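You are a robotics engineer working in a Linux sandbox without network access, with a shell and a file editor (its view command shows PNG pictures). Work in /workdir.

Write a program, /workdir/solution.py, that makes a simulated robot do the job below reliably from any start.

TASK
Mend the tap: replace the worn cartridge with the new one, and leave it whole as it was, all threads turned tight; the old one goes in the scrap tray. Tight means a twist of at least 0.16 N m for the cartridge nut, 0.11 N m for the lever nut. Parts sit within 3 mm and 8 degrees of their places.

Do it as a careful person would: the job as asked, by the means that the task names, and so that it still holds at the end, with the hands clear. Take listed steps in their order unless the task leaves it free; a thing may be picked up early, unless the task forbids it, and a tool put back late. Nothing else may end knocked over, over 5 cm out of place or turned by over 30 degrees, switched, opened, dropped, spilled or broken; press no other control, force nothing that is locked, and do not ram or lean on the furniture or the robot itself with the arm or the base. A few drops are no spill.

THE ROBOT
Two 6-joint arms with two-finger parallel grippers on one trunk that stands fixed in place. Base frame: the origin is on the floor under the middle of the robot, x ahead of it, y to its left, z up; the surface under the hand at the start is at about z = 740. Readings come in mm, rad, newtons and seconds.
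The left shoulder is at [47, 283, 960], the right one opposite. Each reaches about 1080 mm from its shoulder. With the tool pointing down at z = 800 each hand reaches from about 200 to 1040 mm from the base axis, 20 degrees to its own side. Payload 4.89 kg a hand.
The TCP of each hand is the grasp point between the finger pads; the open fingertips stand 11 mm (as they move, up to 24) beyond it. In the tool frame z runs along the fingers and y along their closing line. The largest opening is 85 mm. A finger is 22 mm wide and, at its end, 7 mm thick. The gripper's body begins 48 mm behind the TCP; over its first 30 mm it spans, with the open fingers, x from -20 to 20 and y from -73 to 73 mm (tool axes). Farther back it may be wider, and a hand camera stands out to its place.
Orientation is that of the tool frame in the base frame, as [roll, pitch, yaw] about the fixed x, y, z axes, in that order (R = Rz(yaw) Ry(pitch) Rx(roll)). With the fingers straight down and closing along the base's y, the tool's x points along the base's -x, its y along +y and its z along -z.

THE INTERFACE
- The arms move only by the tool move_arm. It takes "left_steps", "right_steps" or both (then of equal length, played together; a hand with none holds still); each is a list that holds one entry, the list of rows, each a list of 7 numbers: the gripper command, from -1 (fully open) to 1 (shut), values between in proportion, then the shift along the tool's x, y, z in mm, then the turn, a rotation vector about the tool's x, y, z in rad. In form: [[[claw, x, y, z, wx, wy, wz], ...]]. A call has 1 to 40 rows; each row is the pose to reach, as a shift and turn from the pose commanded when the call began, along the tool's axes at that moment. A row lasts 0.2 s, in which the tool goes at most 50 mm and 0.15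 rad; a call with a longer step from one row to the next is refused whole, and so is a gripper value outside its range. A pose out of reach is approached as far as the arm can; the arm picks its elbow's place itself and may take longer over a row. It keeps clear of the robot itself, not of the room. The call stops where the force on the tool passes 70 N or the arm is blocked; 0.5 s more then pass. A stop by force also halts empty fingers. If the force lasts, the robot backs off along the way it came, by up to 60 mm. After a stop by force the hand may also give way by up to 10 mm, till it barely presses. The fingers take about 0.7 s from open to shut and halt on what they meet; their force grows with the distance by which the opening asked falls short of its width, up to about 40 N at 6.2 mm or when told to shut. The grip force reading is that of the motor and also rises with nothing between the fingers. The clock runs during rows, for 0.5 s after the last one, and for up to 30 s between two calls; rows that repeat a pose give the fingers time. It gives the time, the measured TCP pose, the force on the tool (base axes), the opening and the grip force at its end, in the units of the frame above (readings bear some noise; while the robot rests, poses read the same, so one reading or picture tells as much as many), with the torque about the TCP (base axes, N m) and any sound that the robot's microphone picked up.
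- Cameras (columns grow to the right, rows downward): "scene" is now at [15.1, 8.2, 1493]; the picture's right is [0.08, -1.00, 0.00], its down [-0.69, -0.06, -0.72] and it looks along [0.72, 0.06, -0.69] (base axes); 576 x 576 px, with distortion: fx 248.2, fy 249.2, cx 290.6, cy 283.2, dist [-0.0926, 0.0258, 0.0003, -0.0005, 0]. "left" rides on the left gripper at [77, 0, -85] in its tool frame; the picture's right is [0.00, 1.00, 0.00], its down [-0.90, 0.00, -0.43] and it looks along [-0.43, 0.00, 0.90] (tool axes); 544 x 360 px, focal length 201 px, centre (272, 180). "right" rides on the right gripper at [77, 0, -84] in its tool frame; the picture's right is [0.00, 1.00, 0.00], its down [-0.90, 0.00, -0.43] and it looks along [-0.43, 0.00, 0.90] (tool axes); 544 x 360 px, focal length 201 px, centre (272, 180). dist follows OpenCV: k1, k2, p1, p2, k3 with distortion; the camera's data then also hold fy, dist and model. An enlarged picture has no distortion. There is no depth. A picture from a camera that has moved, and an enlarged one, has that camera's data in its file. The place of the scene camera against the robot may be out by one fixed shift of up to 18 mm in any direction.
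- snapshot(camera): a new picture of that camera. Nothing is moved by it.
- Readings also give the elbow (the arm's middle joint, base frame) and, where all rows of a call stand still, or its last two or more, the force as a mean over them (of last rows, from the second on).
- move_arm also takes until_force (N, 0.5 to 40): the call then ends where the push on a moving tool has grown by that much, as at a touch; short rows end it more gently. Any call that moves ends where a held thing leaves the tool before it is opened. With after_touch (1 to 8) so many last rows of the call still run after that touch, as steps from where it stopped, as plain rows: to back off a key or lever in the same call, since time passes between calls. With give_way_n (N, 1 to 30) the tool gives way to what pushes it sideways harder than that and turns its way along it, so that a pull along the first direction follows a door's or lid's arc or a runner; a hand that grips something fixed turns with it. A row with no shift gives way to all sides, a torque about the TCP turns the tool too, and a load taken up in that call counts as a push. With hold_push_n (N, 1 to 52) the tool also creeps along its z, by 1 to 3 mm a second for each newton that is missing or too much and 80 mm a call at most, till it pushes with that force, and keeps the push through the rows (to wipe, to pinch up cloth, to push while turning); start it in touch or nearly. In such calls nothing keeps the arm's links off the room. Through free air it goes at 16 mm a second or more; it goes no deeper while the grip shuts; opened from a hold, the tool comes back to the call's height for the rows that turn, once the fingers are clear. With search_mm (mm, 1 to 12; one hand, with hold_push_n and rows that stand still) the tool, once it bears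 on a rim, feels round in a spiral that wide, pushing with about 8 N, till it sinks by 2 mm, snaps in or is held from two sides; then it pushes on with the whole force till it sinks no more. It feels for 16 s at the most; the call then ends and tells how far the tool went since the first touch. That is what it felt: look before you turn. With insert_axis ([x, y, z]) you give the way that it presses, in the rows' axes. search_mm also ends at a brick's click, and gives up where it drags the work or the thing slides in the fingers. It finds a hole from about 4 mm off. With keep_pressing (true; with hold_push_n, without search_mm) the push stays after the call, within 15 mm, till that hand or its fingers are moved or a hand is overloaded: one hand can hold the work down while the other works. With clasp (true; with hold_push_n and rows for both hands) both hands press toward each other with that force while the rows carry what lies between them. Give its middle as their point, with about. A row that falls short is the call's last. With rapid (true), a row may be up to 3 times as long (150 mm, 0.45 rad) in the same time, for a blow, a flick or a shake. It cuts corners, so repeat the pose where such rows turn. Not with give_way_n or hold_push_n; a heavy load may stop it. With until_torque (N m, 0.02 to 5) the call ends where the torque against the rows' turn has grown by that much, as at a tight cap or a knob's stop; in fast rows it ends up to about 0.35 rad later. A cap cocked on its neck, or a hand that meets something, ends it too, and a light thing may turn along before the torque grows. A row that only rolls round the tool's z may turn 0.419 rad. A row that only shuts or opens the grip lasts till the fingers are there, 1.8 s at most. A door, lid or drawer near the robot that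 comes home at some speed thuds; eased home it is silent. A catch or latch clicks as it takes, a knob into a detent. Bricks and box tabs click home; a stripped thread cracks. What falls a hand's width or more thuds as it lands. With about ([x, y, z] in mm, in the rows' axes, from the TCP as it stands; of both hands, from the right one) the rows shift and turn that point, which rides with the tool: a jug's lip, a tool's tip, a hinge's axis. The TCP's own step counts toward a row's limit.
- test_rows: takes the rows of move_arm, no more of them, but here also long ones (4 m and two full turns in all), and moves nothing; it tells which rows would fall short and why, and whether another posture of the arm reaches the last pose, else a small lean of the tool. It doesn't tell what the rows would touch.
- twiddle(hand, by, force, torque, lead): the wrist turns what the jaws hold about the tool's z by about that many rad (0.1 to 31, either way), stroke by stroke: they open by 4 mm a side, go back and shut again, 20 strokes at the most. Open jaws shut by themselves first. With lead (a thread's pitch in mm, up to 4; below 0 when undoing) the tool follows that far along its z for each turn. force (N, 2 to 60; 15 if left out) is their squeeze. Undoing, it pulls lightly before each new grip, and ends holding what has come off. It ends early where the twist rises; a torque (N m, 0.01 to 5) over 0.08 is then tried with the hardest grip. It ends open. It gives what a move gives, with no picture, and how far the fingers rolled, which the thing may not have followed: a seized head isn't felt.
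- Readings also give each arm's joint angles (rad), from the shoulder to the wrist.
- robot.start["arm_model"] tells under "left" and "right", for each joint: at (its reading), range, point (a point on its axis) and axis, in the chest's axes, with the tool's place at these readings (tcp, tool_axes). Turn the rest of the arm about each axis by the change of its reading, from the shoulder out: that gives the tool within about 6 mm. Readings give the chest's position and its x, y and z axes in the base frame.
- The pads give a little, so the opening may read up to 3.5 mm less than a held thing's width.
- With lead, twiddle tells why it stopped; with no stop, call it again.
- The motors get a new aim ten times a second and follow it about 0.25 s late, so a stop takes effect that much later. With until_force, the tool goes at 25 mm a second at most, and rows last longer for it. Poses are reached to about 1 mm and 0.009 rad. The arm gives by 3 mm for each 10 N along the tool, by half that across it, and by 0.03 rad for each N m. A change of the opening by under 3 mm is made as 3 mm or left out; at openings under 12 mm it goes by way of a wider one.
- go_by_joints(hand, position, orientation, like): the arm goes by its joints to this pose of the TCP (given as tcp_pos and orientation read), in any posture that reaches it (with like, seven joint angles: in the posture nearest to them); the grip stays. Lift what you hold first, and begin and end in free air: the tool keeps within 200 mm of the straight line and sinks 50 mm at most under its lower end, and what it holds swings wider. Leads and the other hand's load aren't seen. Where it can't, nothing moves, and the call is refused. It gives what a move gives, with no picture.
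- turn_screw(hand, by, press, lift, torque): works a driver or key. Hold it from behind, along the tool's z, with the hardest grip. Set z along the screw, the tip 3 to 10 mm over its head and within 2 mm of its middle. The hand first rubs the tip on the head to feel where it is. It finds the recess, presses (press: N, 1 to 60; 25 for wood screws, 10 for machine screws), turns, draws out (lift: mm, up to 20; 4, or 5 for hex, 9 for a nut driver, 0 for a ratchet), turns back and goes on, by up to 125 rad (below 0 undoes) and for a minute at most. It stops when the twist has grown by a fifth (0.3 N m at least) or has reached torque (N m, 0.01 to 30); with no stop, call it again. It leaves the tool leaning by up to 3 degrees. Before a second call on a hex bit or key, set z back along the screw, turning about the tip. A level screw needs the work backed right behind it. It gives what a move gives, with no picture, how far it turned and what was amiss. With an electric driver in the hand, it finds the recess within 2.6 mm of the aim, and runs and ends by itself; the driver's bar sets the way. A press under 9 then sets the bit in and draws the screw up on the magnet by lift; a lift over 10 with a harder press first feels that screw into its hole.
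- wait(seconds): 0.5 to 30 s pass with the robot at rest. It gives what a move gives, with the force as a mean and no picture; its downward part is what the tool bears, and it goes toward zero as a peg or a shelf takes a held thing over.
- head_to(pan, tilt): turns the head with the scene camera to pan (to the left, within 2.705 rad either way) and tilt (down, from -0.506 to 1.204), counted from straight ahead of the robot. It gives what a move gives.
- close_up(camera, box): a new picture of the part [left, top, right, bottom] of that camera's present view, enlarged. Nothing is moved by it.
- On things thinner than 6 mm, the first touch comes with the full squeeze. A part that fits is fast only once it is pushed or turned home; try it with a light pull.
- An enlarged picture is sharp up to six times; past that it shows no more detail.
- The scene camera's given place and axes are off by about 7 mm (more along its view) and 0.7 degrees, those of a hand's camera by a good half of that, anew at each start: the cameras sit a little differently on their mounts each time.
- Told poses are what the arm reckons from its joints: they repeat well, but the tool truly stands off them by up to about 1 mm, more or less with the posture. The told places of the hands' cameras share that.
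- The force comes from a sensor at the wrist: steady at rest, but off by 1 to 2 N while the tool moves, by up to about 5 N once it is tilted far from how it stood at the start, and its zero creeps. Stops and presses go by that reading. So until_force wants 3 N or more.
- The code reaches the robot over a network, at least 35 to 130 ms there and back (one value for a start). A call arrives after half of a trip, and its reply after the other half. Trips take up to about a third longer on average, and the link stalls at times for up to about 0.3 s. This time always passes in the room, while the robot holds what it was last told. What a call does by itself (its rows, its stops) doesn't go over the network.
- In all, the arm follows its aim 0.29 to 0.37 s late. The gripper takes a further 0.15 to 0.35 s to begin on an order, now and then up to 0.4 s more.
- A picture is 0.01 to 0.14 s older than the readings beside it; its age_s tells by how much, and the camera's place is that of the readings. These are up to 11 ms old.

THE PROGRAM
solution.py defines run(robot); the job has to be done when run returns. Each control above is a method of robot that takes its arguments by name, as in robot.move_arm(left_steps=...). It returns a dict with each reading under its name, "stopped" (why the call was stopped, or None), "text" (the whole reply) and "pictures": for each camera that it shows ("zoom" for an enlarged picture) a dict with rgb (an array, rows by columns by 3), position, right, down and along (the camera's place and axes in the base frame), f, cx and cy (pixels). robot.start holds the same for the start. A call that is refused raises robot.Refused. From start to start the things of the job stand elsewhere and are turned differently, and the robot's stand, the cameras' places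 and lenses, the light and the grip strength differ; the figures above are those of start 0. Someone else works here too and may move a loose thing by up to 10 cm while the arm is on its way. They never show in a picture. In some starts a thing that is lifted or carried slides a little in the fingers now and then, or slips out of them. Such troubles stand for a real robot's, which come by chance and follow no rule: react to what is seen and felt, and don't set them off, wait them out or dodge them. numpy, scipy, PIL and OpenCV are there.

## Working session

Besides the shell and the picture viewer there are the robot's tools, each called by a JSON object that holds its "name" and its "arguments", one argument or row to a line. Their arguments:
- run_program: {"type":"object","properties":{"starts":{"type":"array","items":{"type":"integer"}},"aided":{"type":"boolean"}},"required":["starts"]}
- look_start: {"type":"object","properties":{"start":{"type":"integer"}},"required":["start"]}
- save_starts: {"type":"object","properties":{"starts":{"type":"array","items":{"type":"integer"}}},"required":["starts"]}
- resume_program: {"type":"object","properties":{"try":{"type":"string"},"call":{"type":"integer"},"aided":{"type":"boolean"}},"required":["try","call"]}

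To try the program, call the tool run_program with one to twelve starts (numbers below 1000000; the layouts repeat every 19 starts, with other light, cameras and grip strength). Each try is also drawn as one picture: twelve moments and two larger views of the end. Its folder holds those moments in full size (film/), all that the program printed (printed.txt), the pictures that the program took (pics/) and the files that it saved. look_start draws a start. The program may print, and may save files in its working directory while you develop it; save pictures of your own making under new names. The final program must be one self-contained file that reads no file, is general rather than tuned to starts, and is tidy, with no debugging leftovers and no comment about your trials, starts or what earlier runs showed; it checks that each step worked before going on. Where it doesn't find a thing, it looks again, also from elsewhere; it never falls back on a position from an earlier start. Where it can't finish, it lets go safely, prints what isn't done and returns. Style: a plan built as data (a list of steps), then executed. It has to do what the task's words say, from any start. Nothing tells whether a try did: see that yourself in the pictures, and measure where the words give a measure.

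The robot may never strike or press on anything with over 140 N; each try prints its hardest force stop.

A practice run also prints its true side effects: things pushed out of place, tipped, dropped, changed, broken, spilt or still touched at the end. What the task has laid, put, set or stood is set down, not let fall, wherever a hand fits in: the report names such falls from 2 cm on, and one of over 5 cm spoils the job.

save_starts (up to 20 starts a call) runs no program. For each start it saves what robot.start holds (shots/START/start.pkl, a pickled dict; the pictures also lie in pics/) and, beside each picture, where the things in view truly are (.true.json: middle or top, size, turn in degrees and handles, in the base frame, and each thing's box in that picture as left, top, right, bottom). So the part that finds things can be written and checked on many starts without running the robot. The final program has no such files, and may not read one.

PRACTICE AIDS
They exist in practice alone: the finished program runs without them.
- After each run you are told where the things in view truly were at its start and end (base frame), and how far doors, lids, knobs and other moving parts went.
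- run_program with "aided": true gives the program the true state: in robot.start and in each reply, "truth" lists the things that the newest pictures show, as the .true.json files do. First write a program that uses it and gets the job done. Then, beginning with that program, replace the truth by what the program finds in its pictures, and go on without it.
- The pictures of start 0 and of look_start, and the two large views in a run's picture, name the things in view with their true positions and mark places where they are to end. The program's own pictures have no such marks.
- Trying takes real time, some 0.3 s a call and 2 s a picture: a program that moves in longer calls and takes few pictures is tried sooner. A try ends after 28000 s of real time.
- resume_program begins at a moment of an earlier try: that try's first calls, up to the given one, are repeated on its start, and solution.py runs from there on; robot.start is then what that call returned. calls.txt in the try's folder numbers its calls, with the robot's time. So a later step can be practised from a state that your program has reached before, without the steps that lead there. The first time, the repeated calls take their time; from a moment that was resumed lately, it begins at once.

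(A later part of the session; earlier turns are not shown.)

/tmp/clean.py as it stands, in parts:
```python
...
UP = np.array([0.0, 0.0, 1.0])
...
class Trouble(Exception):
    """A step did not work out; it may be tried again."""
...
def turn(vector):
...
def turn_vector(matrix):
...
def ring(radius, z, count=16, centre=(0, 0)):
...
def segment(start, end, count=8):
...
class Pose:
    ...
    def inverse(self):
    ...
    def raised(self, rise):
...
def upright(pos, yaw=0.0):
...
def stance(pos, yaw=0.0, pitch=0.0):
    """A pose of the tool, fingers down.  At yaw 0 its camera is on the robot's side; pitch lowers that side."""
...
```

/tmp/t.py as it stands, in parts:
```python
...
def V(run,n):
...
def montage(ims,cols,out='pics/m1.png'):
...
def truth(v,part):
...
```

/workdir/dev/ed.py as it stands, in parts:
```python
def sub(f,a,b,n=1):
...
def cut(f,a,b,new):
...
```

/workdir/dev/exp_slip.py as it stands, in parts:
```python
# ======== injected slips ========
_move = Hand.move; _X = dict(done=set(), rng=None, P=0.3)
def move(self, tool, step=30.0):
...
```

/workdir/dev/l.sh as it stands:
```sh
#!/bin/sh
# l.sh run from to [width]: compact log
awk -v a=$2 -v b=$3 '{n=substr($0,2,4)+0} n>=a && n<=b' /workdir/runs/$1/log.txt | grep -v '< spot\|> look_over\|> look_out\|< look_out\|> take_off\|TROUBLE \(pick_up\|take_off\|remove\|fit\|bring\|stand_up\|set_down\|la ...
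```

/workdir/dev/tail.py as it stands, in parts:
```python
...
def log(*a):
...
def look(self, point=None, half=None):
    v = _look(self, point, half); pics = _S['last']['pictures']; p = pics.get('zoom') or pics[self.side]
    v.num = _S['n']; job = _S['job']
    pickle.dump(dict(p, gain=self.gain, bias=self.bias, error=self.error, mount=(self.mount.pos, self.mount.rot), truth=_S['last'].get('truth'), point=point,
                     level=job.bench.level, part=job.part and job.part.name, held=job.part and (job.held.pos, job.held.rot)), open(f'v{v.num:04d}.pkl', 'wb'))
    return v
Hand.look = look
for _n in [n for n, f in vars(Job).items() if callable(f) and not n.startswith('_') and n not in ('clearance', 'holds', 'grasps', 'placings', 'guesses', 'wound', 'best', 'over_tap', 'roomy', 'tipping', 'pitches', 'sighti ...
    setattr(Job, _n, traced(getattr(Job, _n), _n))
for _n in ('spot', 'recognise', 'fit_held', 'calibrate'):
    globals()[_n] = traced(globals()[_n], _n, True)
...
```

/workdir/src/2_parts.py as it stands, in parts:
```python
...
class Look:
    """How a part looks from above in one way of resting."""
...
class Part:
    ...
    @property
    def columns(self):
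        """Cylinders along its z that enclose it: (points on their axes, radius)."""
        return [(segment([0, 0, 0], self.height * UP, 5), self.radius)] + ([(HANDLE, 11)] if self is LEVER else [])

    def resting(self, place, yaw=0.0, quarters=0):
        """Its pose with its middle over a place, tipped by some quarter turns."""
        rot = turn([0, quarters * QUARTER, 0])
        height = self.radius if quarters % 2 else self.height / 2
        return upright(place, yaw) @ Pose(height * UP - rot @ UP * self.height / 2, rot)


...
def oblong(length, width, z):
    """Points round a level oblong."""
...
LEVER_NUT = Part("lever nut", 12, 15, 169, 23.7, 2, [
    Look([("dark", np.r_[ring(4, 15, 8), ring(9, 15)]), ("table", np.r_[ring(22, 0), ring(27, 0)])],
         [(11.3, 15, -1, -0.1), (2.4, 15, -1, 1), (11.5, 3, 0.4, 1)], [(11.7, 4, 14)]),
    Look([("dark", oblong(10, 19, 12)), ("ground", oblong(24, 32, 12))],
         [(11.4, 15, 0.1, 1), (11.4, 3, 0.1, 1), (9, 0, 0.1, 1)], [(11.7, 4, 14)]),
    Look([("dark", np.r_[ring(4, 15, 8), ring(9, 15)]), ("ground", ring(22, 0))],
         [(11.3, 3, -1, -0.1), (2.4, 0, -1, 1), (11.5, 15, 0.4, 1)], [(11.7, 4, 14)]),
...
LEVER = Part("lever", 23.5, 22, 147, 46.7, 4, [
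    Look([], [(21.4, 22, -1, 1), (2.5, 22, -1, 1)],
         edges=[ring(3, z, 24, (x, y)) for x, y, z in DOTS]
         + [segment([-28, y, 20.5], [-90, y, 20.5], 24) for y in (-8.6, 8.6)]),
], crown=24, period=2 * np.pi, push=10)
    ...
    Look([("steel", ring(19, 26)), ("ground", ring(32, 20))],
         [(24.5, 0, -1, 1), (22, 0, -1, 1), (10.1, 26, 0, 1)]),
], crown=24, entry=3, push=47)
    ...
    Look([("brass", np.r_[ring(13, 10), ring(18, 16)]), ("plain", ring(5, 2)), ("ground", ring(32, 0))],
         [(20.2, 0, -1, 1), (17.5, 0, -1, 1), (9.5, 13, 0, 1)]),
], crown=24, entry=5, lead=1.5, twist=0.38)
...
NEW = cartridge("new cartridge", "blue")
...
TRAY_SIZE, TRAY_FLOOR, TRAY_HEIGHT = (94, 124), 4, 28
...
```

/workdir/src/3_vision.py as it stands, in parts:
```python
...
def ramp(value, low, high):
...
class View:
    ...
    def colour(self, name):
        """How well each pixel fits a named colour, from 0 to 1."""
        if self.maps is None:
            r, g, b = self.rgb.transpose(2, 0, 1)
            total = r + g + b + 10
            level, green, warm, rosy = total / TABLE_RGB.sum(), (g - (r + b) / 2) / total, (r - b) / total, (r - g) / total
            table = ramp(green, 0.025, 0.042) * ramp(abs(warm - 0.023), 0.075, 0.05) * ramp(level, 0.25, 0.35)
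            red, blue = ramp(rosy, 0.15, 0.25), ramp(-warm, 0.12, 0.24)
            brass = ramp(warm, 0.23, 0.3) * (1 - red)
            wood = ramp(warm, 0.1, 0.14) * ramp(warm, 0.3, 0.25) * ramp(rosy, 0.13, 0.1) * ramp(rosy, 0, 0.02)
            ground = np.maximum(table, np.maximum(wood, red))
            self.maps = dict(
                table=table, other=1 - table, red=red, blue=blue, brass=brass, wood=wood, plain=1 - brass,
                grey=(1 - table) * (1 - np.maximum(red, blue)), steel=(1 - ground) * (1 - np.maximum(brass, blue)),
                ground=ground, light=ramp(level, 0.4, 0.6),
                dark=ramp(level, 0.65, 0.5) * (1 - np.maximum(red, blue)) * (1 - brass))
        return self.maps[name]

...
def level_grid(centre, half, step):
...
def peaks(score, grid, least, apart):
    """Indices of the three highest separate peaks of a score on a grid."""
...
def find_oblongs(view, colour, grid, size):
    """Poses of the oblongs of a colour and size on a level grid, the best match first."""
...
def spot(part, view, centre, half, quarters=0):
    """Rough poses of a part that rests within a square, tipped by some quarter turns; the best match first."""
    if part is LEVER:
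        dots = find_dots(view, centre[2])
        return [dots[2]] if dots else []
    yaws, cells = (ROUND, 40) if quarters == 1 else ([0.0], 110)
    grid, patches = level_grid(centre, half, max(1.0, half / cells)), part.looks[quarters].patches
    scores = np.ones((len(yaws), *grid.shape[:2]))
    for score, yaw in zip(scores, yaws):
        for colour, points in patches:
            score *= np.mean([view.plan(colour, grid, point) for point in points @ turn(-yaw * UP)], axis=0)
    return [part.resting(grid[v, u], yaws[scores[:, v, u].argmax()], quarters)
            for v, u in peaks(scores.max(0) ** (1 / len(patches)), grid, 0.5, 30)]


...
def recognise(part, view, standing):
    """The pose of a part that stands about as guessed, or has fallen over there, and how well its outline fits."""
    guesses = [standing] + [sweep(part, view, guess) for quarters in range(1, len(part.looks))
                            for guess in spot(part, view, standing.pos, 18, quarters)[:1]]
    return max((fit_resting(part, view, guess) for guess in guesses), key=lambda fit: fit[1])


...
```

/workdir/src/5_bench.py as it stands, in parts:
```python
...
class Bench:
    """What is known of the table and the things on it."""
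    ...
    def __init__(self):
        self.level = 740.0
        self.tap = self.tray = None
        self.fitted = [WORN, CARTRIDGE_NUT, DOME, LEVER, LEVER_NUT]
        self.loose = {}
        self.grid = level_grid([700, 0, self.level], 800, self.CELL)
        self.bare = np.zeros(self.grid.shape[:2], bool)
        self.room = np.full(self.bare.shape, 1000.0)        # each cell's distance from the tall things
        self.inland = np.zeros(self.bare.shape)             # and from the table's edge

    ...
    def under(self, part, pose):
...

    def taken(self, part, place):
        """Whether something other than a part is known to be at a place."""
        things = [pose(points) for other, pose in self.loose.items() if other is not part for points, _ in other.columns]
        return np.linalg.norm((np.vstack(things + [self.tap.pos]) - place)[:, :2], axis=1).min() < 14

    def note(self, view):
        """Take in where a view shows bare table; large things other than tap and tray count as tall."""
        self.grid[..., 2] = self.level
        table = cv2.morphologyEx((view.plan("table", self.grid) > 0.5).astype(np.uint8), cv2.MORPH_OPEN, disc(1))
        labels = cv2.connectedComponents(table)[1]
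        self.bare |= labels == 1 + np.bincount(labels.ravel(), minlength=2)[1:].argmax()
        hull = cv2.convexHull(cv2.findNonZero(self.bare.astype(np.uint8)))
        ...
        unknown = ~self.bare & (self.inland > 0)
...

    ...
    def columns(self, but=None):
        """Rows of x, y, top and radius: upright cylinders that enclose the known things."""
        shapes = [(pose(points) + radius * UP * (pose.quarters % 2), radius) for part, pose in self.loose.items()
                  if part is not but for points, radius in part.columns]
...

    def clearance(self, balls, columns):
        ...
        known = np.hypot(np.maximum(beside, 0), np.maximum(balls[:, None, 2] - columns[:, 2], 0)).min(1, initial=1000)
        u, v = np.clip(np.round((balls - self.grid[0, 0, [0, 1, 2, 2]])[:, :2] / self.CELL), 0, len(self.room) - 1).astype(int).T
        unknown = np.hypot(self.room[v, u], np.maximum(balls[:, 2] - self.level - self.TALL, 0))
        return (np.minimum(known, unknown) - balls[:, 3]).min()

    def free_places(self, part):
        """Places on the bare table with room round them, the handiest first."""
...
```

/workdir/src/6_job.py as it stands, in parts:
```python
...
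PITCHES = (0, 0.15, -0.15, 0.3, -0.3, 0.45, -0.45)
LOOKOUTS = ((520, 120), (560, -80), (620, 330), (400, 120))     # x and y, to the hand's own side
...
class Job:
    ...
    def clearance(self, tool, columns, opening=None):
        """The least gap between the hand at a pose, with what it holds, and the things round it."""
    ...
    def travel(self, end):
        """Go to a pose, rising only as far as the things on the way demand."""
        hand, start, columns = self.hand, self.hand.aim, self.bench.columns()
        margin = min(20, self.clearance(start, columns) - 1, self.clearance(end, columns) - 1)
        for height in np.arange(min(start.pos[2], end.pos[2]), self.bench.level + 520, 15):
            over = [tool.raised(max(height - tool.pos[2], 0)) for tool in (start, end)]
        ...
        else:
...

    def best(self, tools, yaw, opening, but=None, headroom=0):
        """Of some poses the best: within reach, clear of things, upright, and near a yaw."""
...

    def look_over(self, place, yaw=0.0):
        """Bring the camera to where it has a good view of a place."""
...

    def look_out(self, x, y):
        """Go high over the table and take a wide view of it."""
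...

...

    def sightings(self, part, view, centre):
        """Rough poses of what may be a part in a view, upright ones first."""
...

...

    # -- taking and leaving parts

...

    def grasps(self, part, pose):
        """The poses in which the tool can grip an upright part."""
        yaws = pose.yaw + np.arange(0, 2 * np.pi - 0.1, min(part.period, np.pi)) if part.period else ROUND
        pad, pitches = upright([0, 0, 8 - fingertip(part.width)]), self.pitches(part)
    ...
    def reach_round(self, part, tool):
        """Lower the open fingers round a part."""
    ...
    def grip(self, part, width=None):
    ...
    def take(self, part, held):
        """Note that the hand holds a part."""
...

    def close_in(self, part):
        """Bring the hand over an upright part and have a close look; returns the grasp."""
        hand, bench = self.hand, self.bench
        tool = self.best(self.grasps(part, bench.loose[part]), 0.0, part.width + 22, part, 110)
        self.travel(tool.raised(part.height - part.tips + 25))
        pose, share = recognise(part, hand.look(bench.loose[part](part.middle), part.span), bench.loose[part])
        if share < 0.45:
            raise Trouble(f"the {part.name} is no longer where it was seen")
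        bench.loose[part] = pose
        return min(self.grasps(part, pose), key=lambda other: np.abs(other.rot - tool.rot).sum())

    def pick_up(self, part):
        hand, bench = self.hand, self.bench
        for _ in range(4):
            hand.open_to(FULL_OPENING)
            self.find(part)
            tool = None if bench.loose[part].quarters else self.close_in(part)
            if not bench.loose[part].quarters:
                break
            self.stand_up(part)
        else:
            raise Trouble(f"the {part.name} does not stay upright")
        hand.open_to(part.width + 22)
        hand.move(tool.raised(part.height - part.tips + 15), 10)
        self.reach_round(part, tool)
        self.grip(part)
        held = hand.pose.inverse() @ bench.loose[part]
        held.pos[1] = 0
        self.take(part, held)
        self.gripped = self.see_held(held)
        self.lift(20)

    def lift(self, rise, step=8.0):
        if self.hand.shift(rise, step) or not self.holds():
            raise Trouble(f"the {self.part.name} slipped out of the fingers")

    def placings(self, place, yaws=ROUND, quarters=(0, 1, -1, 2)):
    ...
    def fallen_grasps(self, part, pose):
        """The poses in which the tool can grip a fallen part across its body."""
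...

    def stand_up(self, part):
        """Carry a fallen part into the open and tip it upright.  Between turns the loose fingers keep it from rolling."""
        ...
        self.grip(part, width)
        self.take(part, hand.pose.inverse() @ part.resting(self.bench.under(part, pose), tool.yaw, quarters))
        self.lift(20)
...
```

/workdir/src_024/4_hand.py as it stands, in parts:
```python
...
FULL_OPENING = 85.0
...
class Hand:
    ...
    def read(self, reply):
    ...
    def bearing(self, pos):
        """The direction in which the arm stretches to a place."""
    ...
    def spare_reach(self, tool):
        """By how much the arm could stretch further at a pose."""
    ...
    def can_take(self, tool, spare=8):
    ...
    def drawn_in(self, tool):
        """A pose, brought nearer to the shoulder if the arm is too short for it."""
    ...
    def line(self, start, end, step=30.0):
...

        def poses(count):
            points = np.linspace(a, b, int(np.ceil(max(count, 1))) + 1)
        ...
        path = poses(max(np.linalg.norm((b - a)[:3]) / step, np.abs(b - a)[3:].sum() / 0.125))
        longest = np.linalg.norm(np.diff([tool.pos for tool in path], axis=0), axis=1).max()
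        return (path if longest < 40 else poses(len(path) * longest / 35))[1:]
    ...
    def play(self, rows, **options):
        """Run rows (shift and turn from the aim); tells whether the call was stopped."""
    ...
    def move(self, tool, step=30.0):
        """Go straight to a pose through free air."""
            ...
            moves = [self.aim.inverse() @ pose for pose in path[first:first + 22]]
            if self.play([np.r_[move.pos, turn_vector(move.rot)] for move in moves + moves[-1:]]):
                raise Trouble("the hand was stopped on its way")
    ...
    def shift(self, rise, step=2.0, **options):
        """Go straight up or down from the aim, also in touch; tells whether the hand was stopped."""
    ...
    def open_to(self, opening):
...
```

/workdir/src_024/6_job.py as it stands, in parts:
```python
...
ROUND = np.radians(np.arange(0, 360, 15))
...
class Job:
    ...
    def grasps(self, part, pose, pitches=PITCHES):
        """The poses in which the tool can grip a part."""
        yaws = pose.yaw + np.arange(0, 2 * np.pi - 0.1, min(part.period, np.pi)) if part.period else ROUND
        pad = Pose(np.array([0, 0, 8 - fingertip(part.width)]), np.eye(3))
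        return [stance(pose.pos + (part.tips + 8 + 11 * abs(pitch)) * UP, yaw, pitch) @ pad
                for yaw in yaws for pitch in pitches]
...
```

```bash
cd /workdir; dev/l.sh 025_start106 131 149 230 | head -40; echo; dev/l.sh 025_start105 322 400 150 | grep -v "^[0-9]* \.[0-9]* ->.*q [-0-9.]* *$" | head -70
```

```text
132 < recognise lever nut V132 P([719.36 150.12 739.7 ] y-0.0 t0.0) = [P([715.36 132.32 751.7 ] y87.0 t90.0),0.35]  c[874.0, 754.0, 752.0] z[740.0, 764.0] y93.0 tilt90
133 < recognise lever nut V133 P([811.27 78.03 755.7 ] y-0.0 t0.0) = [P([817.79 93.66 770.7 ] y-0.0 t0.0),0.33]  c[874.0, 754.0, 752.0] z[740.0, 764.0] y93.0 tilt90
134 < recognise lever nut V134 P([686.84 149.96 739.7 ] y-0.0 t0.0) = [P([674.43 132.22 751.7 ] y90.9 t90.0),0.46]  c[874.0, 754.0, 752.0] z[740.0, 764.0] y93.0 tilt90
134 > stand_up lever nut
135 .2 -> [805.1, 140.8, 980.9] F [-0.5, -1.7, -0.6] w 40.0 q 0.194 
135 > travel P([674.32 139.72 808.6 ] y-89.1 t0.0)
136 .14 -> [745.5, 143.0, 917.8] F [-2.0, -0.2, -1.5] w 41.2 q -0.675  the force on the tool passed its limit at 88 N (the readings are from after the stop); the commanded pose is now the me 
136 ! TROUBLE travel the hand was stopped on its way
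136 > take_stock 
136 > remove lever nut
136 > pick_up lever nut
137 .2 -> [746.6, 144.0, 922.6] F [-0.5, -0.8, -0.4] w 85.2 q -0.677 
137 > find lever nut
137 > travel P([674.32 139.72 964.7 ] y-0.0 t0.0)
137 > take_stock 
137 > remove lever nut
137 > pick_up lever nut
138 .2 -> [746.6, 143.9, 922.6] F [-0.4, -0.7, -0.5] w 85.2 q -0.677 
138 > find lever nut
138 > travel P([674.32 139.72 964.7 ] y-0.0 t0.0)
138 > take_stock 
138 > remove lever nut
138 > pick_up lever nut
139 .2 -> [746.6, 143.9, 922.6] F [-0.4, -0.9, -0.2] w 85.2 q -0.677 
139 > find lever nut
139 > travel P([674.32 139.72 964.7 ] y-0.0 t0.0)
139 > take_stock 
139 > withdraw 
140 .2 -> [746.6, 143.9, 922.6] F [-0.4, -0.9, -0.1] w 85.2 q -0.677 
140 > travel P([ 520. 120. 1249.7] y-0.0 t11.5)
141 .15 -> [526.4, 122.7, 1258.7] F [0.9, -1.5, -0.4] w 85.2 q 0.347 
142 .2 -> [526.5, 122.8, 1258.6] F [0.7, -1.2, -0.2] w 85.2 q 0.346 
142 ! TROUBLE travel the arm fell short
142 ! TROUBLE look_out the arm fell short
142 ! TROUBLE withdraw the arm fell short
142 > take_stock 
142 > withdraw 
143 .2 -> [526.4, 122.8, 1258.6] F [0.7, -1.3, -0.5] w 85.2 q 0.346 
143 > travel P([ 520. 120. 1249.7] y-0.0 t11.5)
144 .2 -> [519.8, 119.7, 1249.3] F [-0.2, -0.8, 0.1] w 85.2 q 0.363 

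323 INJECT new cartridge [851. 150.8 953.6]
323 ! TROUBLE travel (injected)
323 > take_stock 
324 > let_go 
326 > fit new cartridge
326 > remove new cartridge
326 > pull_off new cartridge
326 > grip_on_tap new cartridge P([850.79 150.5 913.4 ] y0.0 t0.0)
326 > travel P([850.79 150.5 958.2 ] y0.0 t0.0)
330 > reach_round new cartridge P([850.79 150.5 913.4 ] y0.0 t0.0)
331 .11 {'until_force': 6} -> [850.9, 150.8, 913.6] F [-0.4, -0.6, -0.4] w 22.1 q 0.168 
331 > grip new cartridge
334 ! TROUBLE grip the grip on the new cartridge failed
334 ! TROUBLE grip_on_tap the grip on the new cartridge failed
334 ! TROUBLE pull_off the grip on the new cartridge failed
334 > take_stock 
334 > fit new cartridge
334 > bring new cartridge
334 > pick_up new cartridge
335 > find new cartridge
335 > travel P([850.6 150.96 981.2 ] y-0.0 t0.0)
338 MOVED new cartridge [-198.6 -109.96 -42.2 ] tilt 90 yaw 20.0 tcp [850.3 151.2 981.3]
338 > travel P([ 520. 120. 1250.2] y-0.0 t11.5)
356 > travel P([667.5 0. 965.2] y-0.0 t0.0)
360 < recognise new cartridge V360 P([651.25 39. 740.2 ] y105.0 t0.0) = [P([665.2 6.04 752.7 ] y108.7 t90.0),0.62]  c[652.0, 41.0, 752.0] z[738.0, 767
360 > stand_up new cartridge
361 > travel P([659.43 23.09 810.51] y-71.3 t0.0)
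363 > reach_round new cartridge P([659.43 23.09 770.51] y-71.3 t0.0)
364 .12 {'until_force': 6} -> [659.4, 22.6, 770.0] F [-0.7, -0.4, -0.1] w 41.3 q -0.846 
364 > grip new cartridge 25.00
365 > take new cartridge P([-17.54 0.21 17.5 ] y-0.0 t90.0)
365 > lift 20
366 > room_to_tip -1
366 < room_to_tip = [P([714.88 376.22 770.2 ] y-137.1 t0.1),[[P([702.15 364.15 752.7 ] y-137.1 t90.0),P([720.23 380.93 767.31] y-137.1 t37.2),P([719.2
366 > set_down P([714.88 376.22 770.2 ] y-137.1 t0.1)
366 > travel P([714.88 376.22 810.2 ] y-137.1 t0.1)
369 > see_held P([-17.54 0.21 17.5 ] y-0.0 t90.0)
370 HELD new cartridge true-believed [-1.07 -1.12 -0. ] tilt 90 dyaw -0.1
370 < fit_held new cartridge V370 P([-17.54 0.21 17.5 ] y-0.0 t90.0) = [P([-18.61 -0.1 20.67] y-0.0 t89.4),0.59]  c[729.0, 389.0, 792.0] z[777.0, 806.
370 < see_held = [P([-18.61 -0.1 20.67] y-0.0 t89.4),0.59,1.33] 
371 .7 {'until_force': 5} -> [714.6, 376.6, 779.6] F [-0.7, -0.7, -0.3] w 24.8 q -2.531 
372 .12 {'until_force': 4.0} -> [714.5, 376.4, 770.1] F [-0.6, -0.5, -0.2] w 24.8 q -2.531  the force on the tool changed by as much as was asked; the
375 > reach_round new cartridge P([720.23 380.93 767.31] y-137.1 t37.2)
376 .3 {'until_force': 6} -> [720.0, 380.8, 766.8] F [-0.7, -1.2, -0.2] w 33.3 q -2.733 
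376 > grip new cartridge 25.00
377 > take new cartridge P([-11. 0.01 26.08] y0.0 t53.0)
377 > lift 40
378 > set_down P([719.29 380.06 764.87] y-137.1 t52.8)
378 > travel P([719.29 380.06 804.87] y-137.1 t52.8)
380 > see_held P([-11. 0.01 26.08] y0.0 t53.0)
381 HELD new cartridge true-believed [ 0.23 -0.46 -0.19] tilt 1 dyaw -8.5
381 < fit_held new cartridge V381 P([-11. 0.01 26.08] y0.0 t53.0) = [P([-10.1 -0.25 26.33] y0.0 t52.3),0.59]  c[730.0, 389.0, 818.0] z[780.0, 856.0] y
381 < see_held = [P([-10.1 -0.25 26.33] y0.0 t52.3),0.59,0.66] 
382 .7 {'until_force': 5} -> [719.7, 379.8, 775.0] F [-0.5, -1.0, 1.3] w 24.8 q -2.571 
383 .12 {'until_force': 4.0} -> [719.7, 379.8, 765.2] F [-0.3, -0.9, 2.0] w 24.8 q -2.573  the force on the tool changed by as much as was asked; the 
383 > let_go 
386 > find new cartridge
386 > travel P([730.25 389.44 965.2 ] y-0.0 t0.0)
391 < recognise new cartridge V391 P([731.43 389.44 740.2 ] y-0.0 t0.0) = [P([731.26 389.66 740.2 ] y27.4 t0.0),0.83]  c[730.0, 389.0, 778.0] z[740.0,
391 > close_in new cartridge
391 > travel P([731.26 389.66 865.4 ] y27.4 t0.0)
394 < recognise new cartridge V394 P([731.26 389.66 740.2 ] y27.4 t0.0) = [P([731.49 389.79 740.2 ] y32.1 t0.0),0.73]  c[730.0, 389.0, 778.0] z[740.0,
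394 < close_in = P([731.49 389.79 811.4 ] y32.1 t0.0)  c[730.0, 389.0, 778.0] z[740.0, 816.0] y-56.0 tilt0
396 > reach_round new cartridge P([731.49 389.79 811.4 ] y32.1 t0.0)
397 .13 {'until_force': 6} -> [731.8, 390.0, 811.4] F [-0.7, -0.8, -0.3] w 30.4 q 0.405 
397 > grip new cartridge
398 > take new cartridge P([ 0.37 0. 71.1 ] y0.0 t0.0)
398 > see_held P([ 0.37 0. 71.1 ] y0.0 t0.0)
399 HELD new cartridge true-believed [-1.51 -0.77 -0.2 ] tilt 0 dyaw -0.1
399 < fit_held new cartridge V399 P([ 0.37 0. 71.1 ] y0.0 t0.0) = [P([-1.58 0.25 76.43] y0.0 t2.2),0.50]  c[730.0, 389.0, 778.0] z[740.0, 816.0] y-58.
```

```bash
cd /workdir/dev; python3 - <<'E'
from ed import *
# vision
sub('3_vision.py','''    """Rough poses of a part that rests within a square, tipped by some quarter turns; the best match first."""''','''    """Scores and rough poses of a part that rests within a square, tipped by some quarter turns; the best first."""''')
sub('3_vision.py','return [dots[2]] if dots else []','return [(1.0, dots[2])] if dots else []')
sub('3_vision.py','''    return [part.resting(grid[v, u], yaws[scores[:, v, u].argmax()], quarters)
            for v, u in peaks(scores.max(0) ** (1 / len(patches)), grid, 0.5, 30)]''','''    best = scores.max(0) ** (1 / len(patches))
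    return [(best[v, u], part.resting(grid[v, u], yaws[scores[:, v, u].argmax()], quarters))
            for v, u in peaks(best, grid, 0.5, 30)]''')
sub('3_vision.py','for guess in spot(part, view, standing.pos','for _, guess in spot(part, view, standing.pos')
sub('3_vision.py','''            self.maps = dict(
''','''            dark = ramp(level, 0.65, 0.5) * (1 - np.maximum(red, blue)) * (1 - brass)
            self.maps = dict(
''')
sub('3_vision.py','''light=ramp(level, 0.4, 0.6),
                dark=ramp(level, 0.65, 0.5) * (1 - np.maximum(red, blue)) * (1 - brass))''','''light=ramp(level, 0.4, 0.6), dark=dark, black=dark * (1 - ground))''')
sub('2_parts.py','''Look([("dark", np.r_[ring(4, 15, 8), ring(9, 15)]), ("table", np.r_[ring(22, 0), ring(27, 0)])],''','''Look([("black", np.r_[ring(4, 15, 8), ring(9, 15)]), ("ground", np.r_[ring(22, 0), ring(27, 0)])],''')
sub('2_parts.py','("dark", oblong(10, 19, 12))','("black", oblong(10, 19, 12))')
sub('2_parts.py','[("dark", np.r_[ring(4, 15, 8), ring(9, 15)]), ("ground", ring(22, 0))]','[("black", np.r_[ring(4, 15, 8), ring(9, 15)]), ("ground", ring(22, 0))]')
sub('2_parts.py','(10.1, 26, 0, 1)','(10.1, 28, -1, -0.2)')
sub('2_parts.py','(9.5, 13, 0, 1)','(9.5, 16, -1, -0.2)')
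# bench
cut('5_bench.py','    def taken(','    def note(','')
sub('5_bench.py','''        u, v = np.clip(np.round((balls - self.grid[0, 0, [0, 1, 2, 2]])[:, :2] / self.CELL), 0, len(self.room) - 1).astype(int).T
        unknown = np.hypot(self.room[v, u],''','''        unknown = np.hypot(self.room[self.cells(balls)],''')
sub('5_bench.py','''    def columns(self''','''    def cells(self, points):
        steps = np.round((points[..., :2] - self.grid[0, 0, :2]) / self.CELL)
        return tuple(np.clip(steps, 0, len(self.grid) - 1).astype(int).T[::-1])

    def columns(self''')
sub('5_bench.py','''    def free_places(''','''    def in_sight(self, point, eye, columns):
        """Whether a point is over the table, with nothing else there or between it and an eye."""
        ray = np.c_[segment(point, eye, 120), np.zeros(120)]
        return self.inland[self.cells(point)] > 0 and self.clearance(ray, columns) > 0

    def free_places(''')
sub('5_bench.py','self.grid = level_grid([700, 0, self.level], 800, self.CELL)','self.grid = level_grid([700, 0, self.level], 1000, self.CELL)')
# hand
cut('4_hand.py','        def poses(count):','        longest =','''        skew = turn_vector(stance(a[:3], *a[3:]).rot.T @ start.rot)

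        def poses(count):
            shares = np.linspace(0, 1, int(np.ceil(max(count, 1))) + 1)
            return [self.drawn_in(stance(point[:3], *point[3:]) @ Pose(np.zeros(3), turn((1 - share) * skew)))
                    for share, point in zip(shares, a + np.outer(shares, b - a))]

        path = poses(max(np.linalg.norm((b - a)[:3]) / step, np.abs(np.r_[(b - a)[3:], skew]).sum() / 0.125))
''')
cut('4_hand.py','            if self.play([np.r_[move.pos','        lag = ','''            stopped = self.play([np.r_[move.pos, turn_vector(move.rot)] for move in moves + moves[-1:]])
            if np.linalg.norm(self.aim.pos - self.pose.pos) > 6:
                self.open_to(self.opening)
            if stopped or np.linalg.norm(self.aim.pos - self.pose.pos) > 6:
                self.shift(30, 10)
                self.aim = self.pose
                raise Trouble("the hand was stopped on its way" if stopped else "the arm fell short")
''')
# job
sub('6_job.py','''        margin = min(20, self.clearance(start, columns) - 1, self.clearance(end, columns) - 1)
''','''        if self.clearance(end, columns) < 0:
            raise Trouble("there is no room for the hand")
        margin = min(20, self.clearance(start, columns) - 1, self.clearance(end, columns) - 1)
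''')
cut('6_job.py','    def look_over(','    def look_out(','''    def look_over(self, place, yaw=0.0, part=None):
        """Bring the camera to where it has a good view of a place, or of a part there."""
        hand, columns = self.hand, self.bench.columns(but=part)
        tools = [stance(place, a, pitch) @ upright([0, 0, -225]) for a in ROUND[::2] for pitch in PITCHES]
        tools = [tool for tool in tools if hand.can_take(tool)]
        clear = [tool for tool in tools if self.bench.in_sight(place + 10 * UP, tool(hand.mount.pos), columns)]
        self.travel(self.best(clear or tools, yaw, hand.width))

''')
cut('6_job.py','    def sightings(','    # -- taking and leaving','''    def in_sight(self, part, pose, view):
        return self.bench.in_sight(pose(part.height / 2 * UP) + 5 * UP, view.camera.pos, self.bench.columns(but=part))

    def sightings(self, part, centre, half):
        """Scores and rough poses of what may be a part, in a picture of some mm round a place."""
        view = self.hand.look(centre, half)
        return [(score, pose) for quarters in range(len(part.looks))
                for score, pose in spot(part, view, centre, 130, quarters) if self.in_sight(part, pose, view)]

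    def likeliest(self, part, seen, apart):
        """The best four of some sightings that lie apart."""
        poses = []
        for _, pose in sorted(seen, key=lambda item: 0.1 * bool(item[1].quarters) - item[0]):
            if all(np.linalg.norm((pose(part.middle) - other(part.middle))[:2]) > apart for other in poses):
                poses.append(pose)
        return poses[:4]

    def guesses(self, part):
        """Places where a part may be: where it was last, wherever it seems to be from high up, and round the tap."""
        bench = self.bench
        if part in bench.loose:
            yield bench.under(part, bench.loose[part])
        tiles = level_grid([700, 0, bench.level], 960, 240).reshape(-1, 3)
        tiles = [tile for tile in tiles if bench.inland[bench.cells(tile + ring(110, 0))].any()]
        for lookout in LOOKOUTS:
            self.look_out(*lookout)
            seen = [item for tile in tiles for item in self.sightings(part, tile, 170)]
            yield from (bench.under(part, pose) for pose in self.likeliest(part, seen, 70)
                        if self.hand.spare_reach(stance(pose.pos + 150 * UP, self.hand.bearing(pose.pos), max(PITCHES))) > 0)
        yield from map(bench.floor, bench.tap(ring(70, 0, 4) @ turn(0.8 * UP)))

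    def find(self, part):
        hand, bench = self.hand, self.bench
        last_yaw = bench.loose[part].yaw if part in bench.loose else 0.0
        for place in self.guesses(part):
            self.look_over(place, part=part)
            for guess in self.likeliest(part, self.sightings(part, place, 150), 8):
                view, floor = hand.look(guess(part.middle), part.span), bench.under(part, guess)
                standing = (spot(part, view, floor, 18) or [(0, upright(floor, guess.yaw))])[0][1]
                pose, share = recognise(part, view, standing)
                if share > 0.42 and self.in_sight(part, pose, view):
                    bench.loose[part] = pose if part.period or pose.quarters else upright(pose.pos, last_yaw)
                    return
        raise Trouble(f"the {part.name} was not found")

''')
sub('6_job.py','''        """The poses in which the tool can grip an upright part."""
''','''        """The poses in which the tool can grip a part."""
        if pose.quarters:
            return self.fallen_grasps(part, pose)
''')
cut('6_job.py','    def close_in(','        held = hand.pose.inverse() @ bench.loose[part]','''    def close_in(self, part):
        """Bring the hand over a loose part and have a close look; returns the grasp."""
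        hand, bench = self.hand, self.bench
        for _ in range(3):
            known = bench.loose[part]
            opening = part.across(known) + 20
            tool = self.best(self.grasps(part, known), 0.0, opening, part, 110)
            over = tool.raised(bench.under(part, known)[2] + part.tallness(known) + 48 - tool.pos[2])
            if self.clearance(over, bench.columns()) < 8:
                hand.open_to(opening)
            self.travel(over)
            view = hand.look(known(part.middle), part.span)
            pose, share = recognise(part, view, upright(bench.under(part, known), known.yaw))
            if share < (0.35 if pose.quarters else 0.45):
                break
            bench.loose[part] = pose
            if pose.quarters == known.quarters:
                hand.open_to(opening)
                return min(self.grasps(part, pose), key=lambda other: np.abs(other.rot - tool.rot).sum())
        raise Trouble(f"the {part.name} is no longer where it was seen")

    def pick_up(self, part):
        hand, bench = self.hand, self.bench
        for _ in range(4):
            hand.open_to(FULL_OPENING)
            self.find(part)
            tool = self.close_in(part)
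            hand.move(tool.raised(hand.aim.pos[2] - 10 - tool.pos[2]), 10)
            self.reach_round(part, tool)
            self.grip(part, part.across(bench.loose[part]))
            if not bench.loose[part].quarters:
                break
            self.stand_up(part, tool)
        else:
            raise Trouble(f"the {part.name} does not stay upright")
''')
cut('6_job.py','    def stand_up(','        self.take(part, hand.pose.inverse() @ part.resting','''    def stand_up(self, part, tool):
        """Carry a fallen part, gripped with the tool at a pose, into the open and tip it upright.

        Between two quarter turns the loosened fingers keep it from rolling away."""
        hand, pose, width = self.hand, self.bench.loose[part], self.width
        quarters = 2 if pose.quarters == 2 else round(np.cos(tool.yaw - pose.yaw))
''')
sub('2_parts.py','''    def resting(''','''    def across(self, pose):
        """Its width where it is gripped at a pose."""
        return 2 * self.radius if pose.quarters else self.width

    def tallness(self, pose):
        return 2 * self.radius if pose.quarters == 1 else self.height

    def resting(''')
sub('5_bench.py','''        shapes = [(pose(points) + radius * UP * (pose.quarters % 2), radius)''','''        shapes = [(pose(points) + radius * UP * (pose.quarters == 1), radius)''')
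E
sed -i "s/'open_places', 'fallen_grasps')/'open_places', 'fallen_grasps', 'in_sight', 'likeliest')/; s/for _n in ('spot', 'recognise'/for _n in ('recognise'/" tail.py
python3 - <<'E'
import re
s=open('/workdir/dev/tail.py').read()
s=s.replace("level=job.bench.level,","level=job.bench.level, bench=dict(tap=job.bench.tap and vars(job.bench.tap), tray=job.bench.tray and vars(job.bench.tray), bare=np.packbits(job.bench.bare), fitted=[p.name for p in job.bench.fitted], loose={p.name: vars(q) for p, q in job.bench.loose.items()}),")
open('/workdir/dev/tail.py','w').write(s)
E
cd ..; dev/build.sh; cat > /tmp/b.py <<'E'
import os
def oldbench(run):
    b=Bench(); L=open(f'runs/{run}/log.txt').read()
    m=re.findall(r'calibrate.*= \[.*?P\(\[(.*?)\] y(.*?) t',L)[-1]; b.tap=upright(np.array(m[0].split(),float),np.radians(float(m[1]))).raised(-LEVER.seat); b.level=b.tap.pos[2]
    vs=[V(run,int(f[-8:-4])) for f in sorted(glob.glob(f'runs/{run}/v00[0-3]*.pkl'))]; ws=[v for v in vs if v.p['point'] is None][1:5]
    t=find_oblongs(ws[0],'red',level_grid([700,0,756],700,4),TRAY_SIZE); b.tray=t[0].raised(-16) if t else None
    for w in ws: b.note(w)
    return b,vs
ims=[]
for run in sorted(os.path.basename(d) for d in glob.glob('runs/021_start*')+glob.glob('runs/019_start*')):
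    b,vs=oldbench(run); t=next(filter(None,(truth(v,NEW) for v in vs)),None); c=np.array(t['centre'],float)
    tiles=level_grid([700,0,740],960,240).reshape(-1,3); n=sum(b.inland[b.cells(t+ring(110,0))].any() for t in tiles)
    print(run[4:],int(b.room[b.cells(c)]),int(b.inland[b.cells(c)]),n,end=' | ')
    ims.append(cv2.resize(np.dstack([b.inland>0,b.bare,b.room==0]).astype(np.uint8)[::-1,::-1].transpose(1,0,2)[30:150]*200,None,fx=1.5,fy=1.5,interpolation=0))
montage(ims,5)
E
dev/x.sh < /tmp/b.py
```

```text
1435 /tmp/clean.py
start1 111 380 28 | start10 337 280 34 | start11 359 410 31 | start3 271 390 32 | start5 263 270 34 | start7 295 420 30 | start8 329 287 33 | start9 365 260 31 | start12 149 390 32 | start14 261 400 32 | start15 339 290 31 | start16 373 280 32 | start17 339 220 26 | start18 365 370 33 | start19 367 315 32 | start21 365 320 34 | start25 251 333 35 | start26 285 420 27 | start30 359 403 28 | start7 295 420 30 | 
```

View /workdir/pics/m1.png

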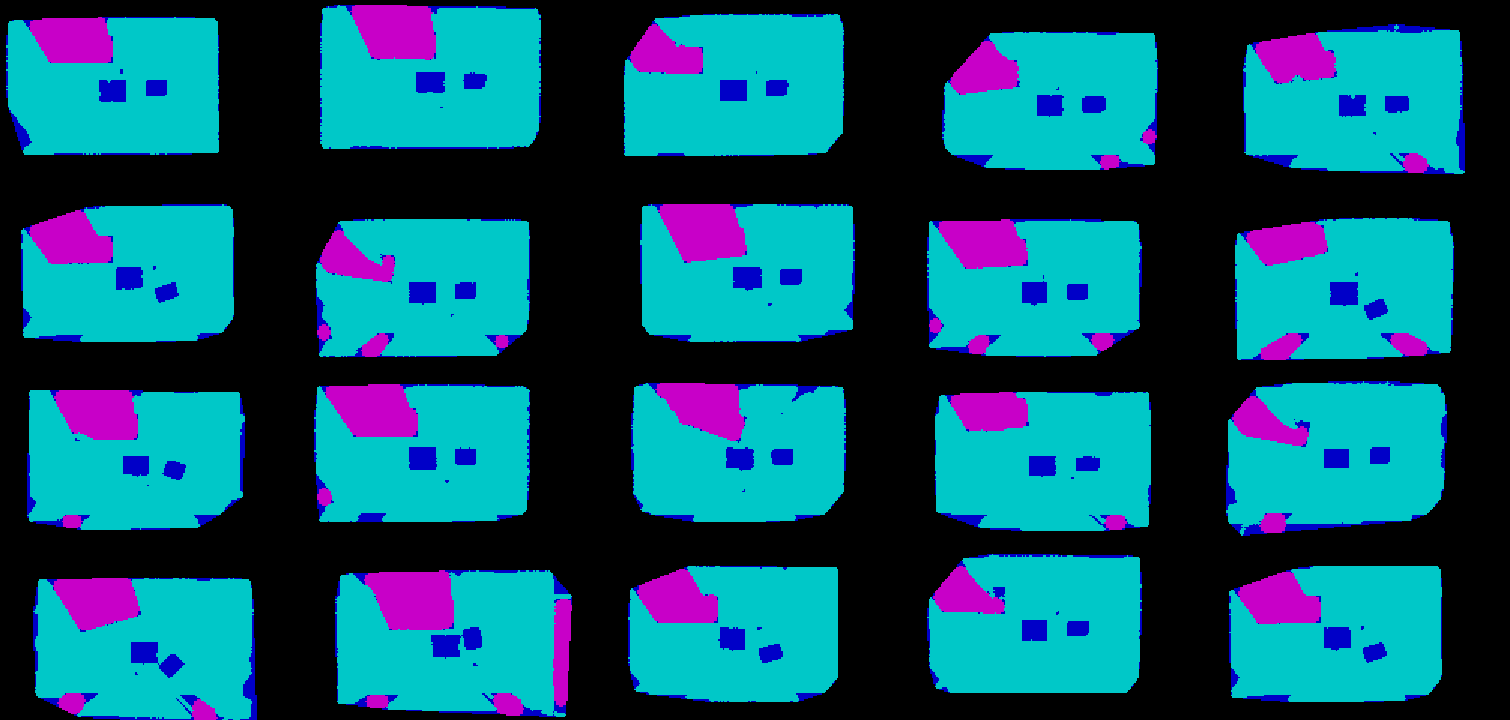

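```bash
cd /workdir/dev; python3 - <<'E'
from ed import *
sub('6_job.py','''        if self.clearance(end, columns) < 0:
            raise Trouble("there is no room for the hand")
''','')
sub('6_job.py','''            if self.clearance(over, bench.columns()) < 8:
                hand.open_to(opening)
''','''            if self.clearance(over, bench.columns(), opening) < 0:
                raise Trouble(f"there is no room for the hand at the {part.name}")
            if self.clearance(over, bench.columns()) < 8:
                hand.open_to(opening)
''')
sub('6_job.py','hand.move(tool.raised(hand.aim.pos[2] - 10 - tool.pos[2]), 10)','hand.move(tool.raised(hand.aim.pos[2] - tool.pos[2]), 10)')
sub('6_job.py','''        tiles = [tile for tile in tiles if bench.inland[bench.cells(tile + ring(110, 0))].any()]
''','''        tiles = [tile for tile in tiles if any(map(self.at_hand, tile + ring(100, 0)))]
''')
sub('6_job.py','''            yield from (bench.under(part, pose) for pose in self.likeliest(part, seen, 70)
                        if self.hand.spare_reach(stance(pose.pos + 150 * UP, self.hand.bearing(pose.pos), max(PITCHES))) > 0)
''','''            yield from [bench.under(part, pose) for pose in self.likeliest(part, seen, 70)]
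''')
cut('6_job.py','    def in_sight(','    def sightings(','''    def at_hand(self, place):
        """Whether a place is over the table and within the arm's reach."""
        tool = stance(np.r_[place[:2], self.bench.level + 140], self.hand.bearing(place), max(PITCHES))
        return self.bench.inland[self.bench.cells(place)] > 0 and self.hand.can_take(tool)

    def in_sight(self, part, pose, view):
        """Whether a part at a pose would be at hand, and not in or behind something else."""
        middle = pose(part.height / 2 * UP)
        return self.at_hand(middle) and self.bench.in_sight(middle + 5 * UP, view.camera.pos, self.bench.columns(but=part))

''')
cut('5_bench.py','    def in_sight(','    def free_places(','''    def in_sight(self, point, eye, columns):
        return self.clearance(np.c_[segment(point, eye, 120), np.zeros(120)], columns) > 0

''')
E
sed -i "s/'in_sight', 'likeliest')/'in_sight', 'likeliest', 'at_hand')/" tail.py; sed -i "s/rng=None, P=0.3/rng=None, P=0.4/" exp_slip.py
cd ..; dev/build.sh; cat dev/exp_slip.py >> solution.py
```

```text
1439 /tmp/clean.py
```

{"name": "run_program", "arguments": {
  "starts": [104,105,106,107,108,109],
  "aided": true
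}}

```text
start 104: the program ran to its end; ended at 426 s after 297 calls; force stops 0; side effects: none; picture: runs/026_start104/film.png
truly, at the start (base frame, mm): new cartridge middle [578.0, -97.0, 778.0], turned -39.0 degrees; mixer lever middle [714.0, 50.0, 898.0], turned -90.0 degrees; dome cover middle [750.0, 50.0, 870.0], turned -90.0 degrees; lever nut middle [750.0, 50.0, 916.0], turned -90.0 degrees; scrap top [760.0, -230.0, 744.0], turned -90.0 degrees
truly, at the end (base frame, mm): new cartridge middle [578.0, -97.0, 778.0], turned -39.0 degrees; mixer lever middle [554.0, 171.0, 751.0], turned -90.0 degrees; cartridge nut middle [750.0, 50.0, 869.0], turned -90.0 degrees; dome cover middle [1206.0, -526.0, 765.0], turned 6.0 degrees; lever nut middle [741.0, 240.0, 747.0], turned 48.0 degrees; worn cartridge middle [750.0, 50.0, 880.0], turned -90.0 degrees; scrap top [760.0, -230.0, 744.0], turned -90.0 degrees
lift off the lever: (injected)
pull off the dome cover: (injected)
pull off the dome cover: the arm fell short
pull off the dome cover: the dome cover is no longer where it was seen
pull off the dome cover: the dome cover is no longer where it was seen
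pull off the dome cover: the grip on the dome cover failed
pull off the dome cover: the dome cover is no longer where it was seen
Not done: pull off the dome cover; unscrew the cartridge nut; put the worn cartridge in the scrap tray; push in the new cartridge; screw the cartridge nut tight; press on the dome cover; put on the lever; screw the lever nut tight; check the lever
t 425.8 calls 297

start 105: the program ran to its end; ended at 539 s after 332 calls; force stops 0; side effects: none; picture: runs/026_start105/film.png
truly, at the start (base frame, mm): new cartridge middle [687.0, 73.0, 778.0], turned 106.0 degrees; mixer lever middle [814.0, 150.0, 898.0], turned -90.0 degrees; dome cover middle [850.0, 150.0, 870.0], turned -90.0 degrees; lever nut middle [850.0, 150.0, 916.0], turned -90.0 degrees; scrap top [860.0, -130.0, 744.0], turned -90.0 degrees
truly, at the end (base frame, mm): new cartridge middle [783.0, -54.0, 752.0], turned 130.0 degrees; mixer lever middle [654.0, 269.0, 751.0], turned -90.0 degrees; cartridge nut middle [679.0, -40.0, 748.0], turned 70.0 degrees; dome cover middle [600.0, 150.0, 754.0], turned -130.0 degrees; lever nut middle [830.0, 339.0, 747.0], turned 46.0 degrees; worn cartridge middle [856.0, -128.0, 782.0], turned -119.0 degrees; scrap top [860.0, -130.0, 744.0], turned -90.0 degrees
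pull off the dome cover: (injected)
unscrew the cartridge nut: (injected)
push in the new cartridge: (injected)
push in the new cartridge: the grip on the new cartridge failed
push in the new cartridge: the fingers did not get round the new cartridge
push in the new cartridge: the fingers did not get round the new cartridge
push in the new cartridge: the fingers did not get round the new cartridge
push in the new cartridge: the fingers did not get round the new cartridge
Not done: push in the new cartridge; screw the cartridge nut tight; press on the dome cover; put on the lever; screw the lever nut tight; check the lever
t 538.8 calls 332

start 106: the program ran to its end; ended at 1420 s after 817 calls; force stops 0; side effects: mx scrap was pushed out of place; picture: runs/026_start106/film.png
truly, at the start (base frame, mm): new cartridge middle [912.0, 0.0, 778.0], turned -59.0 degrees; mixer lever middle [764.0, 150.0, 898.0], turned -90.0 degrees; dome cover middle [800.0, 150.0, 870.0], turned -90.0 degrees; lever nut middle [800.0, 150.0, 916.0], turned -90.0 degrees; scrap top [810.0, -130.0, 744.0], turned -90.0 degrees
truly, at the end (base frame, mm): new cartridge middle [800.0, 149.0, 880.0], turned -90.0 degrees; mixer lever middle [765.0, 150.0, 898.0], turned -91.0 degrees; dome cover middle [800.0, 150.0, 870.0], turned -124.0 degrees; lever nut middle [800.0, 150.0, 916.0], turned -159.0 degrees; worn cartridge middle [818.0, -158.0, 782.0], turned -148.0 degrees; scrap top [824.0, -202.0, 744.0], turned -123.0 degrees
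unscrew the lever nut: (injected)
pull off the dome cover: (injected)
unscrew the cartridge nut: (injected)
unscrew the cartridge nut: the hand was stopped on its way
push in the new cartridge: (injected)
screw the cartridge nut tight: (injected)
put on the lever: (injected)
put on the lever: the grip on the lever failed
The tap is mended.
t 1419.5 calls 817

start 107: the program ran to its end; ended at 443 s after 760 calls; force stops 0; side effects: none; picture: runs/026_start107/film.png
truly, at the start (base frame, mm): new cartridge middle [756.0, 91.0, 778.0], turned 7.0 degrees; mixer lever middle [614.0, 150.0, 898.0], turned -90.0 degrees; dome cover middle [650.0, 150.0, 870.0], turned -90.0 degrees; lever nut middle [650.0, 150.0, 916.0], turned -90.0 degrees; scrap top [660.0, -130.0, 744.0], turned -90.0 degrees; scrap tray middle [660.0, -130.0, 754.0], turned -90.0 degrees; tap leaflet middle [911.0, 404.0, 873.0], turned -87.0 degrees
truly, at the end (base frame, mm): new cartridge middle [756.0, 91.0, 778.0], turned 7.0 degrees; mixer lever middle [683.0, 78.0, 775.0], turned -165.0 degrees; cartridge nut middle [650.0, 150.0, 869.0], turned -90.0 degrees; dome cover middle [650.0, 150.0, 870.0], turned -90.0 degrees; lever nut middle [650.0, 340.0, 747.0], turned 39.0 degrees; worn cartridge middle [650.0, 150.0, 880.0], turned -90.0 degrees; scrap top [660.0, -130.0, 744.0], turned -90.0 degrees
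unscrew the lever nut: (injected)
lift off the lever: (injected)
lift off the lever: the lever was not found
lift off the lever: the lever was not found
lift off the lever: the lever was not found
lift off the lever: the lever was not found
lift off the lever: the lever was not found
Not done: lift off the lever; pull off the dome cover; unscrew the cartridge nut; put the worn cartridge in the scrap tray; push in the new cartridge; screw the cartridge nut tight; press on the dome cover; put on the lever; screw the lever nut tight; check the lever
t 442.6 calls 760

start 108: the program ran to its end; ended at 948 s after 947 calls; force stops 0; side effects: none; picture: runs/026_start108/film.png
truly, at the start (base frame, mm): new cartridge middle [957.0, 122.0, 778.0], turned -23.0 degrees; mixer lever middle [814.0, 200.0, 898.0], turned -90.0 degrees; dome cover middle [850.0, 200.0, 870.0], turned -90.0 degrees; lever nut middle [850.0, 200.0, 916.0], turned -90.0 degrees; scrap top [700.0, 109.0, 744.0], turned 35.0 degrees; scrap tray middle [700.0, 109.0, 754.0], turned 35.0 degrees
truly, at the end (base frame, mm): new cartridge middle [957.0, 122.0, 778.0], turned -23.0 degrees; mixer lever middle [655.0, 319.0, 751.0], turned -91.0 degrees; cartridge nut middle [678.0, 168.0, 761.0], turned 1.0 degrees; dome cover middle [730.0, 430.0, 754.0], turned -91.0 degrees; lever nut middle [830.0, 389.0, 747.0], turned 44.0 degrees; worn cartridge middle [850.0, 200.0, 880.0], turned -90.0 degrees; scrap top [703.0, 105.0, 744.0], turned 34.0 degrees
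unscrew the cartridge nut: (injected)
unscrew the cartridge nut: the cartridge nut was not found
unscrew the cartridge nut: the cartridge nut was not found
unscrew the cartridge nut: the cartridge nut was not found
unscrew the cartridge nut: the cartridge nut was not found
unscrew the cartridge nut: the cartridge nut was not found
Not done: unscrew the cartridge nut; put the worn cartridge in the scrap tray; push in the new cartridge; screw the cartridge nut tight; press on the dome cover; put on the lever; screw the lever nut tight; check the lever
t 947.7 calls 947

start 109: the program ran to its end; ended at 541 s after 376 calls; force stops 0; side effects: none; picture: runs/026_start109/film.png
truly, at the start (base frame, mm): new cartridge middle [763.0, 18.0, 778.0], turned -93.0 degrees; mixer lever middle [614.0, 100.0, 898.0], turned -90.0 degrees; dome cover middle [650.0, 100.0, 870.0], turned -90.0 degrees; lever nut middle [650.0, 100.0, 916.0], turned -90.0 degrees; scrap top [547.0, -100.0, 744.0], turned 111.0 degrees; scrap tray middle [547.0, -100.0, 754.0], turned 111.0 degrees
truly, at the end (base frame, mm): new cartridge middle [763.0, 18.0, 778.0], turned -93.0 degrees; mixer lever middle [414.0, 190.0, 751.0], turned -90.0 degrees; cartridge nut middle [650.0, 100.0, 869.0], turned -90.0 degrees; dome cover middle [678.0, 280.0, 762.0], turned -96.0 degrees; lever nut middle [647.0, 290.0, 747.0], turned 13.0 degrees; worn cartridge middle [650.0, 100.0, 880.0], turned -90.0 degrees; scrap top [547.0, -100.0, 744.0], turned 111.0 degrees
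unscrew the lever nut: (injected)
unscrew the lever nut: the lever nut is no longer where it was seen
lift off the lever: (injected)
pull off the dome cover: (injected)
pull off the dome cover: the dome cover is no longer where it was seen
pull off the dome cover: the dome cover is no longer where it was seen
pull off the dome cover: the dome cover is no longer where it was seen
pull off the dome cover: the dome cover is no longer where it was seen
pull off the dome cover: the dome cover is no longer where it was seen
Not done: pull off the dome cover; unscrew the cartridge nut; put the worn cartridge in the scrap tray; push in the new cartridge; screw the cartridge nut tight; press on the dome cover; put on the lever; screw the lever nut tight; check the lever
t 541.2 calls 376
```

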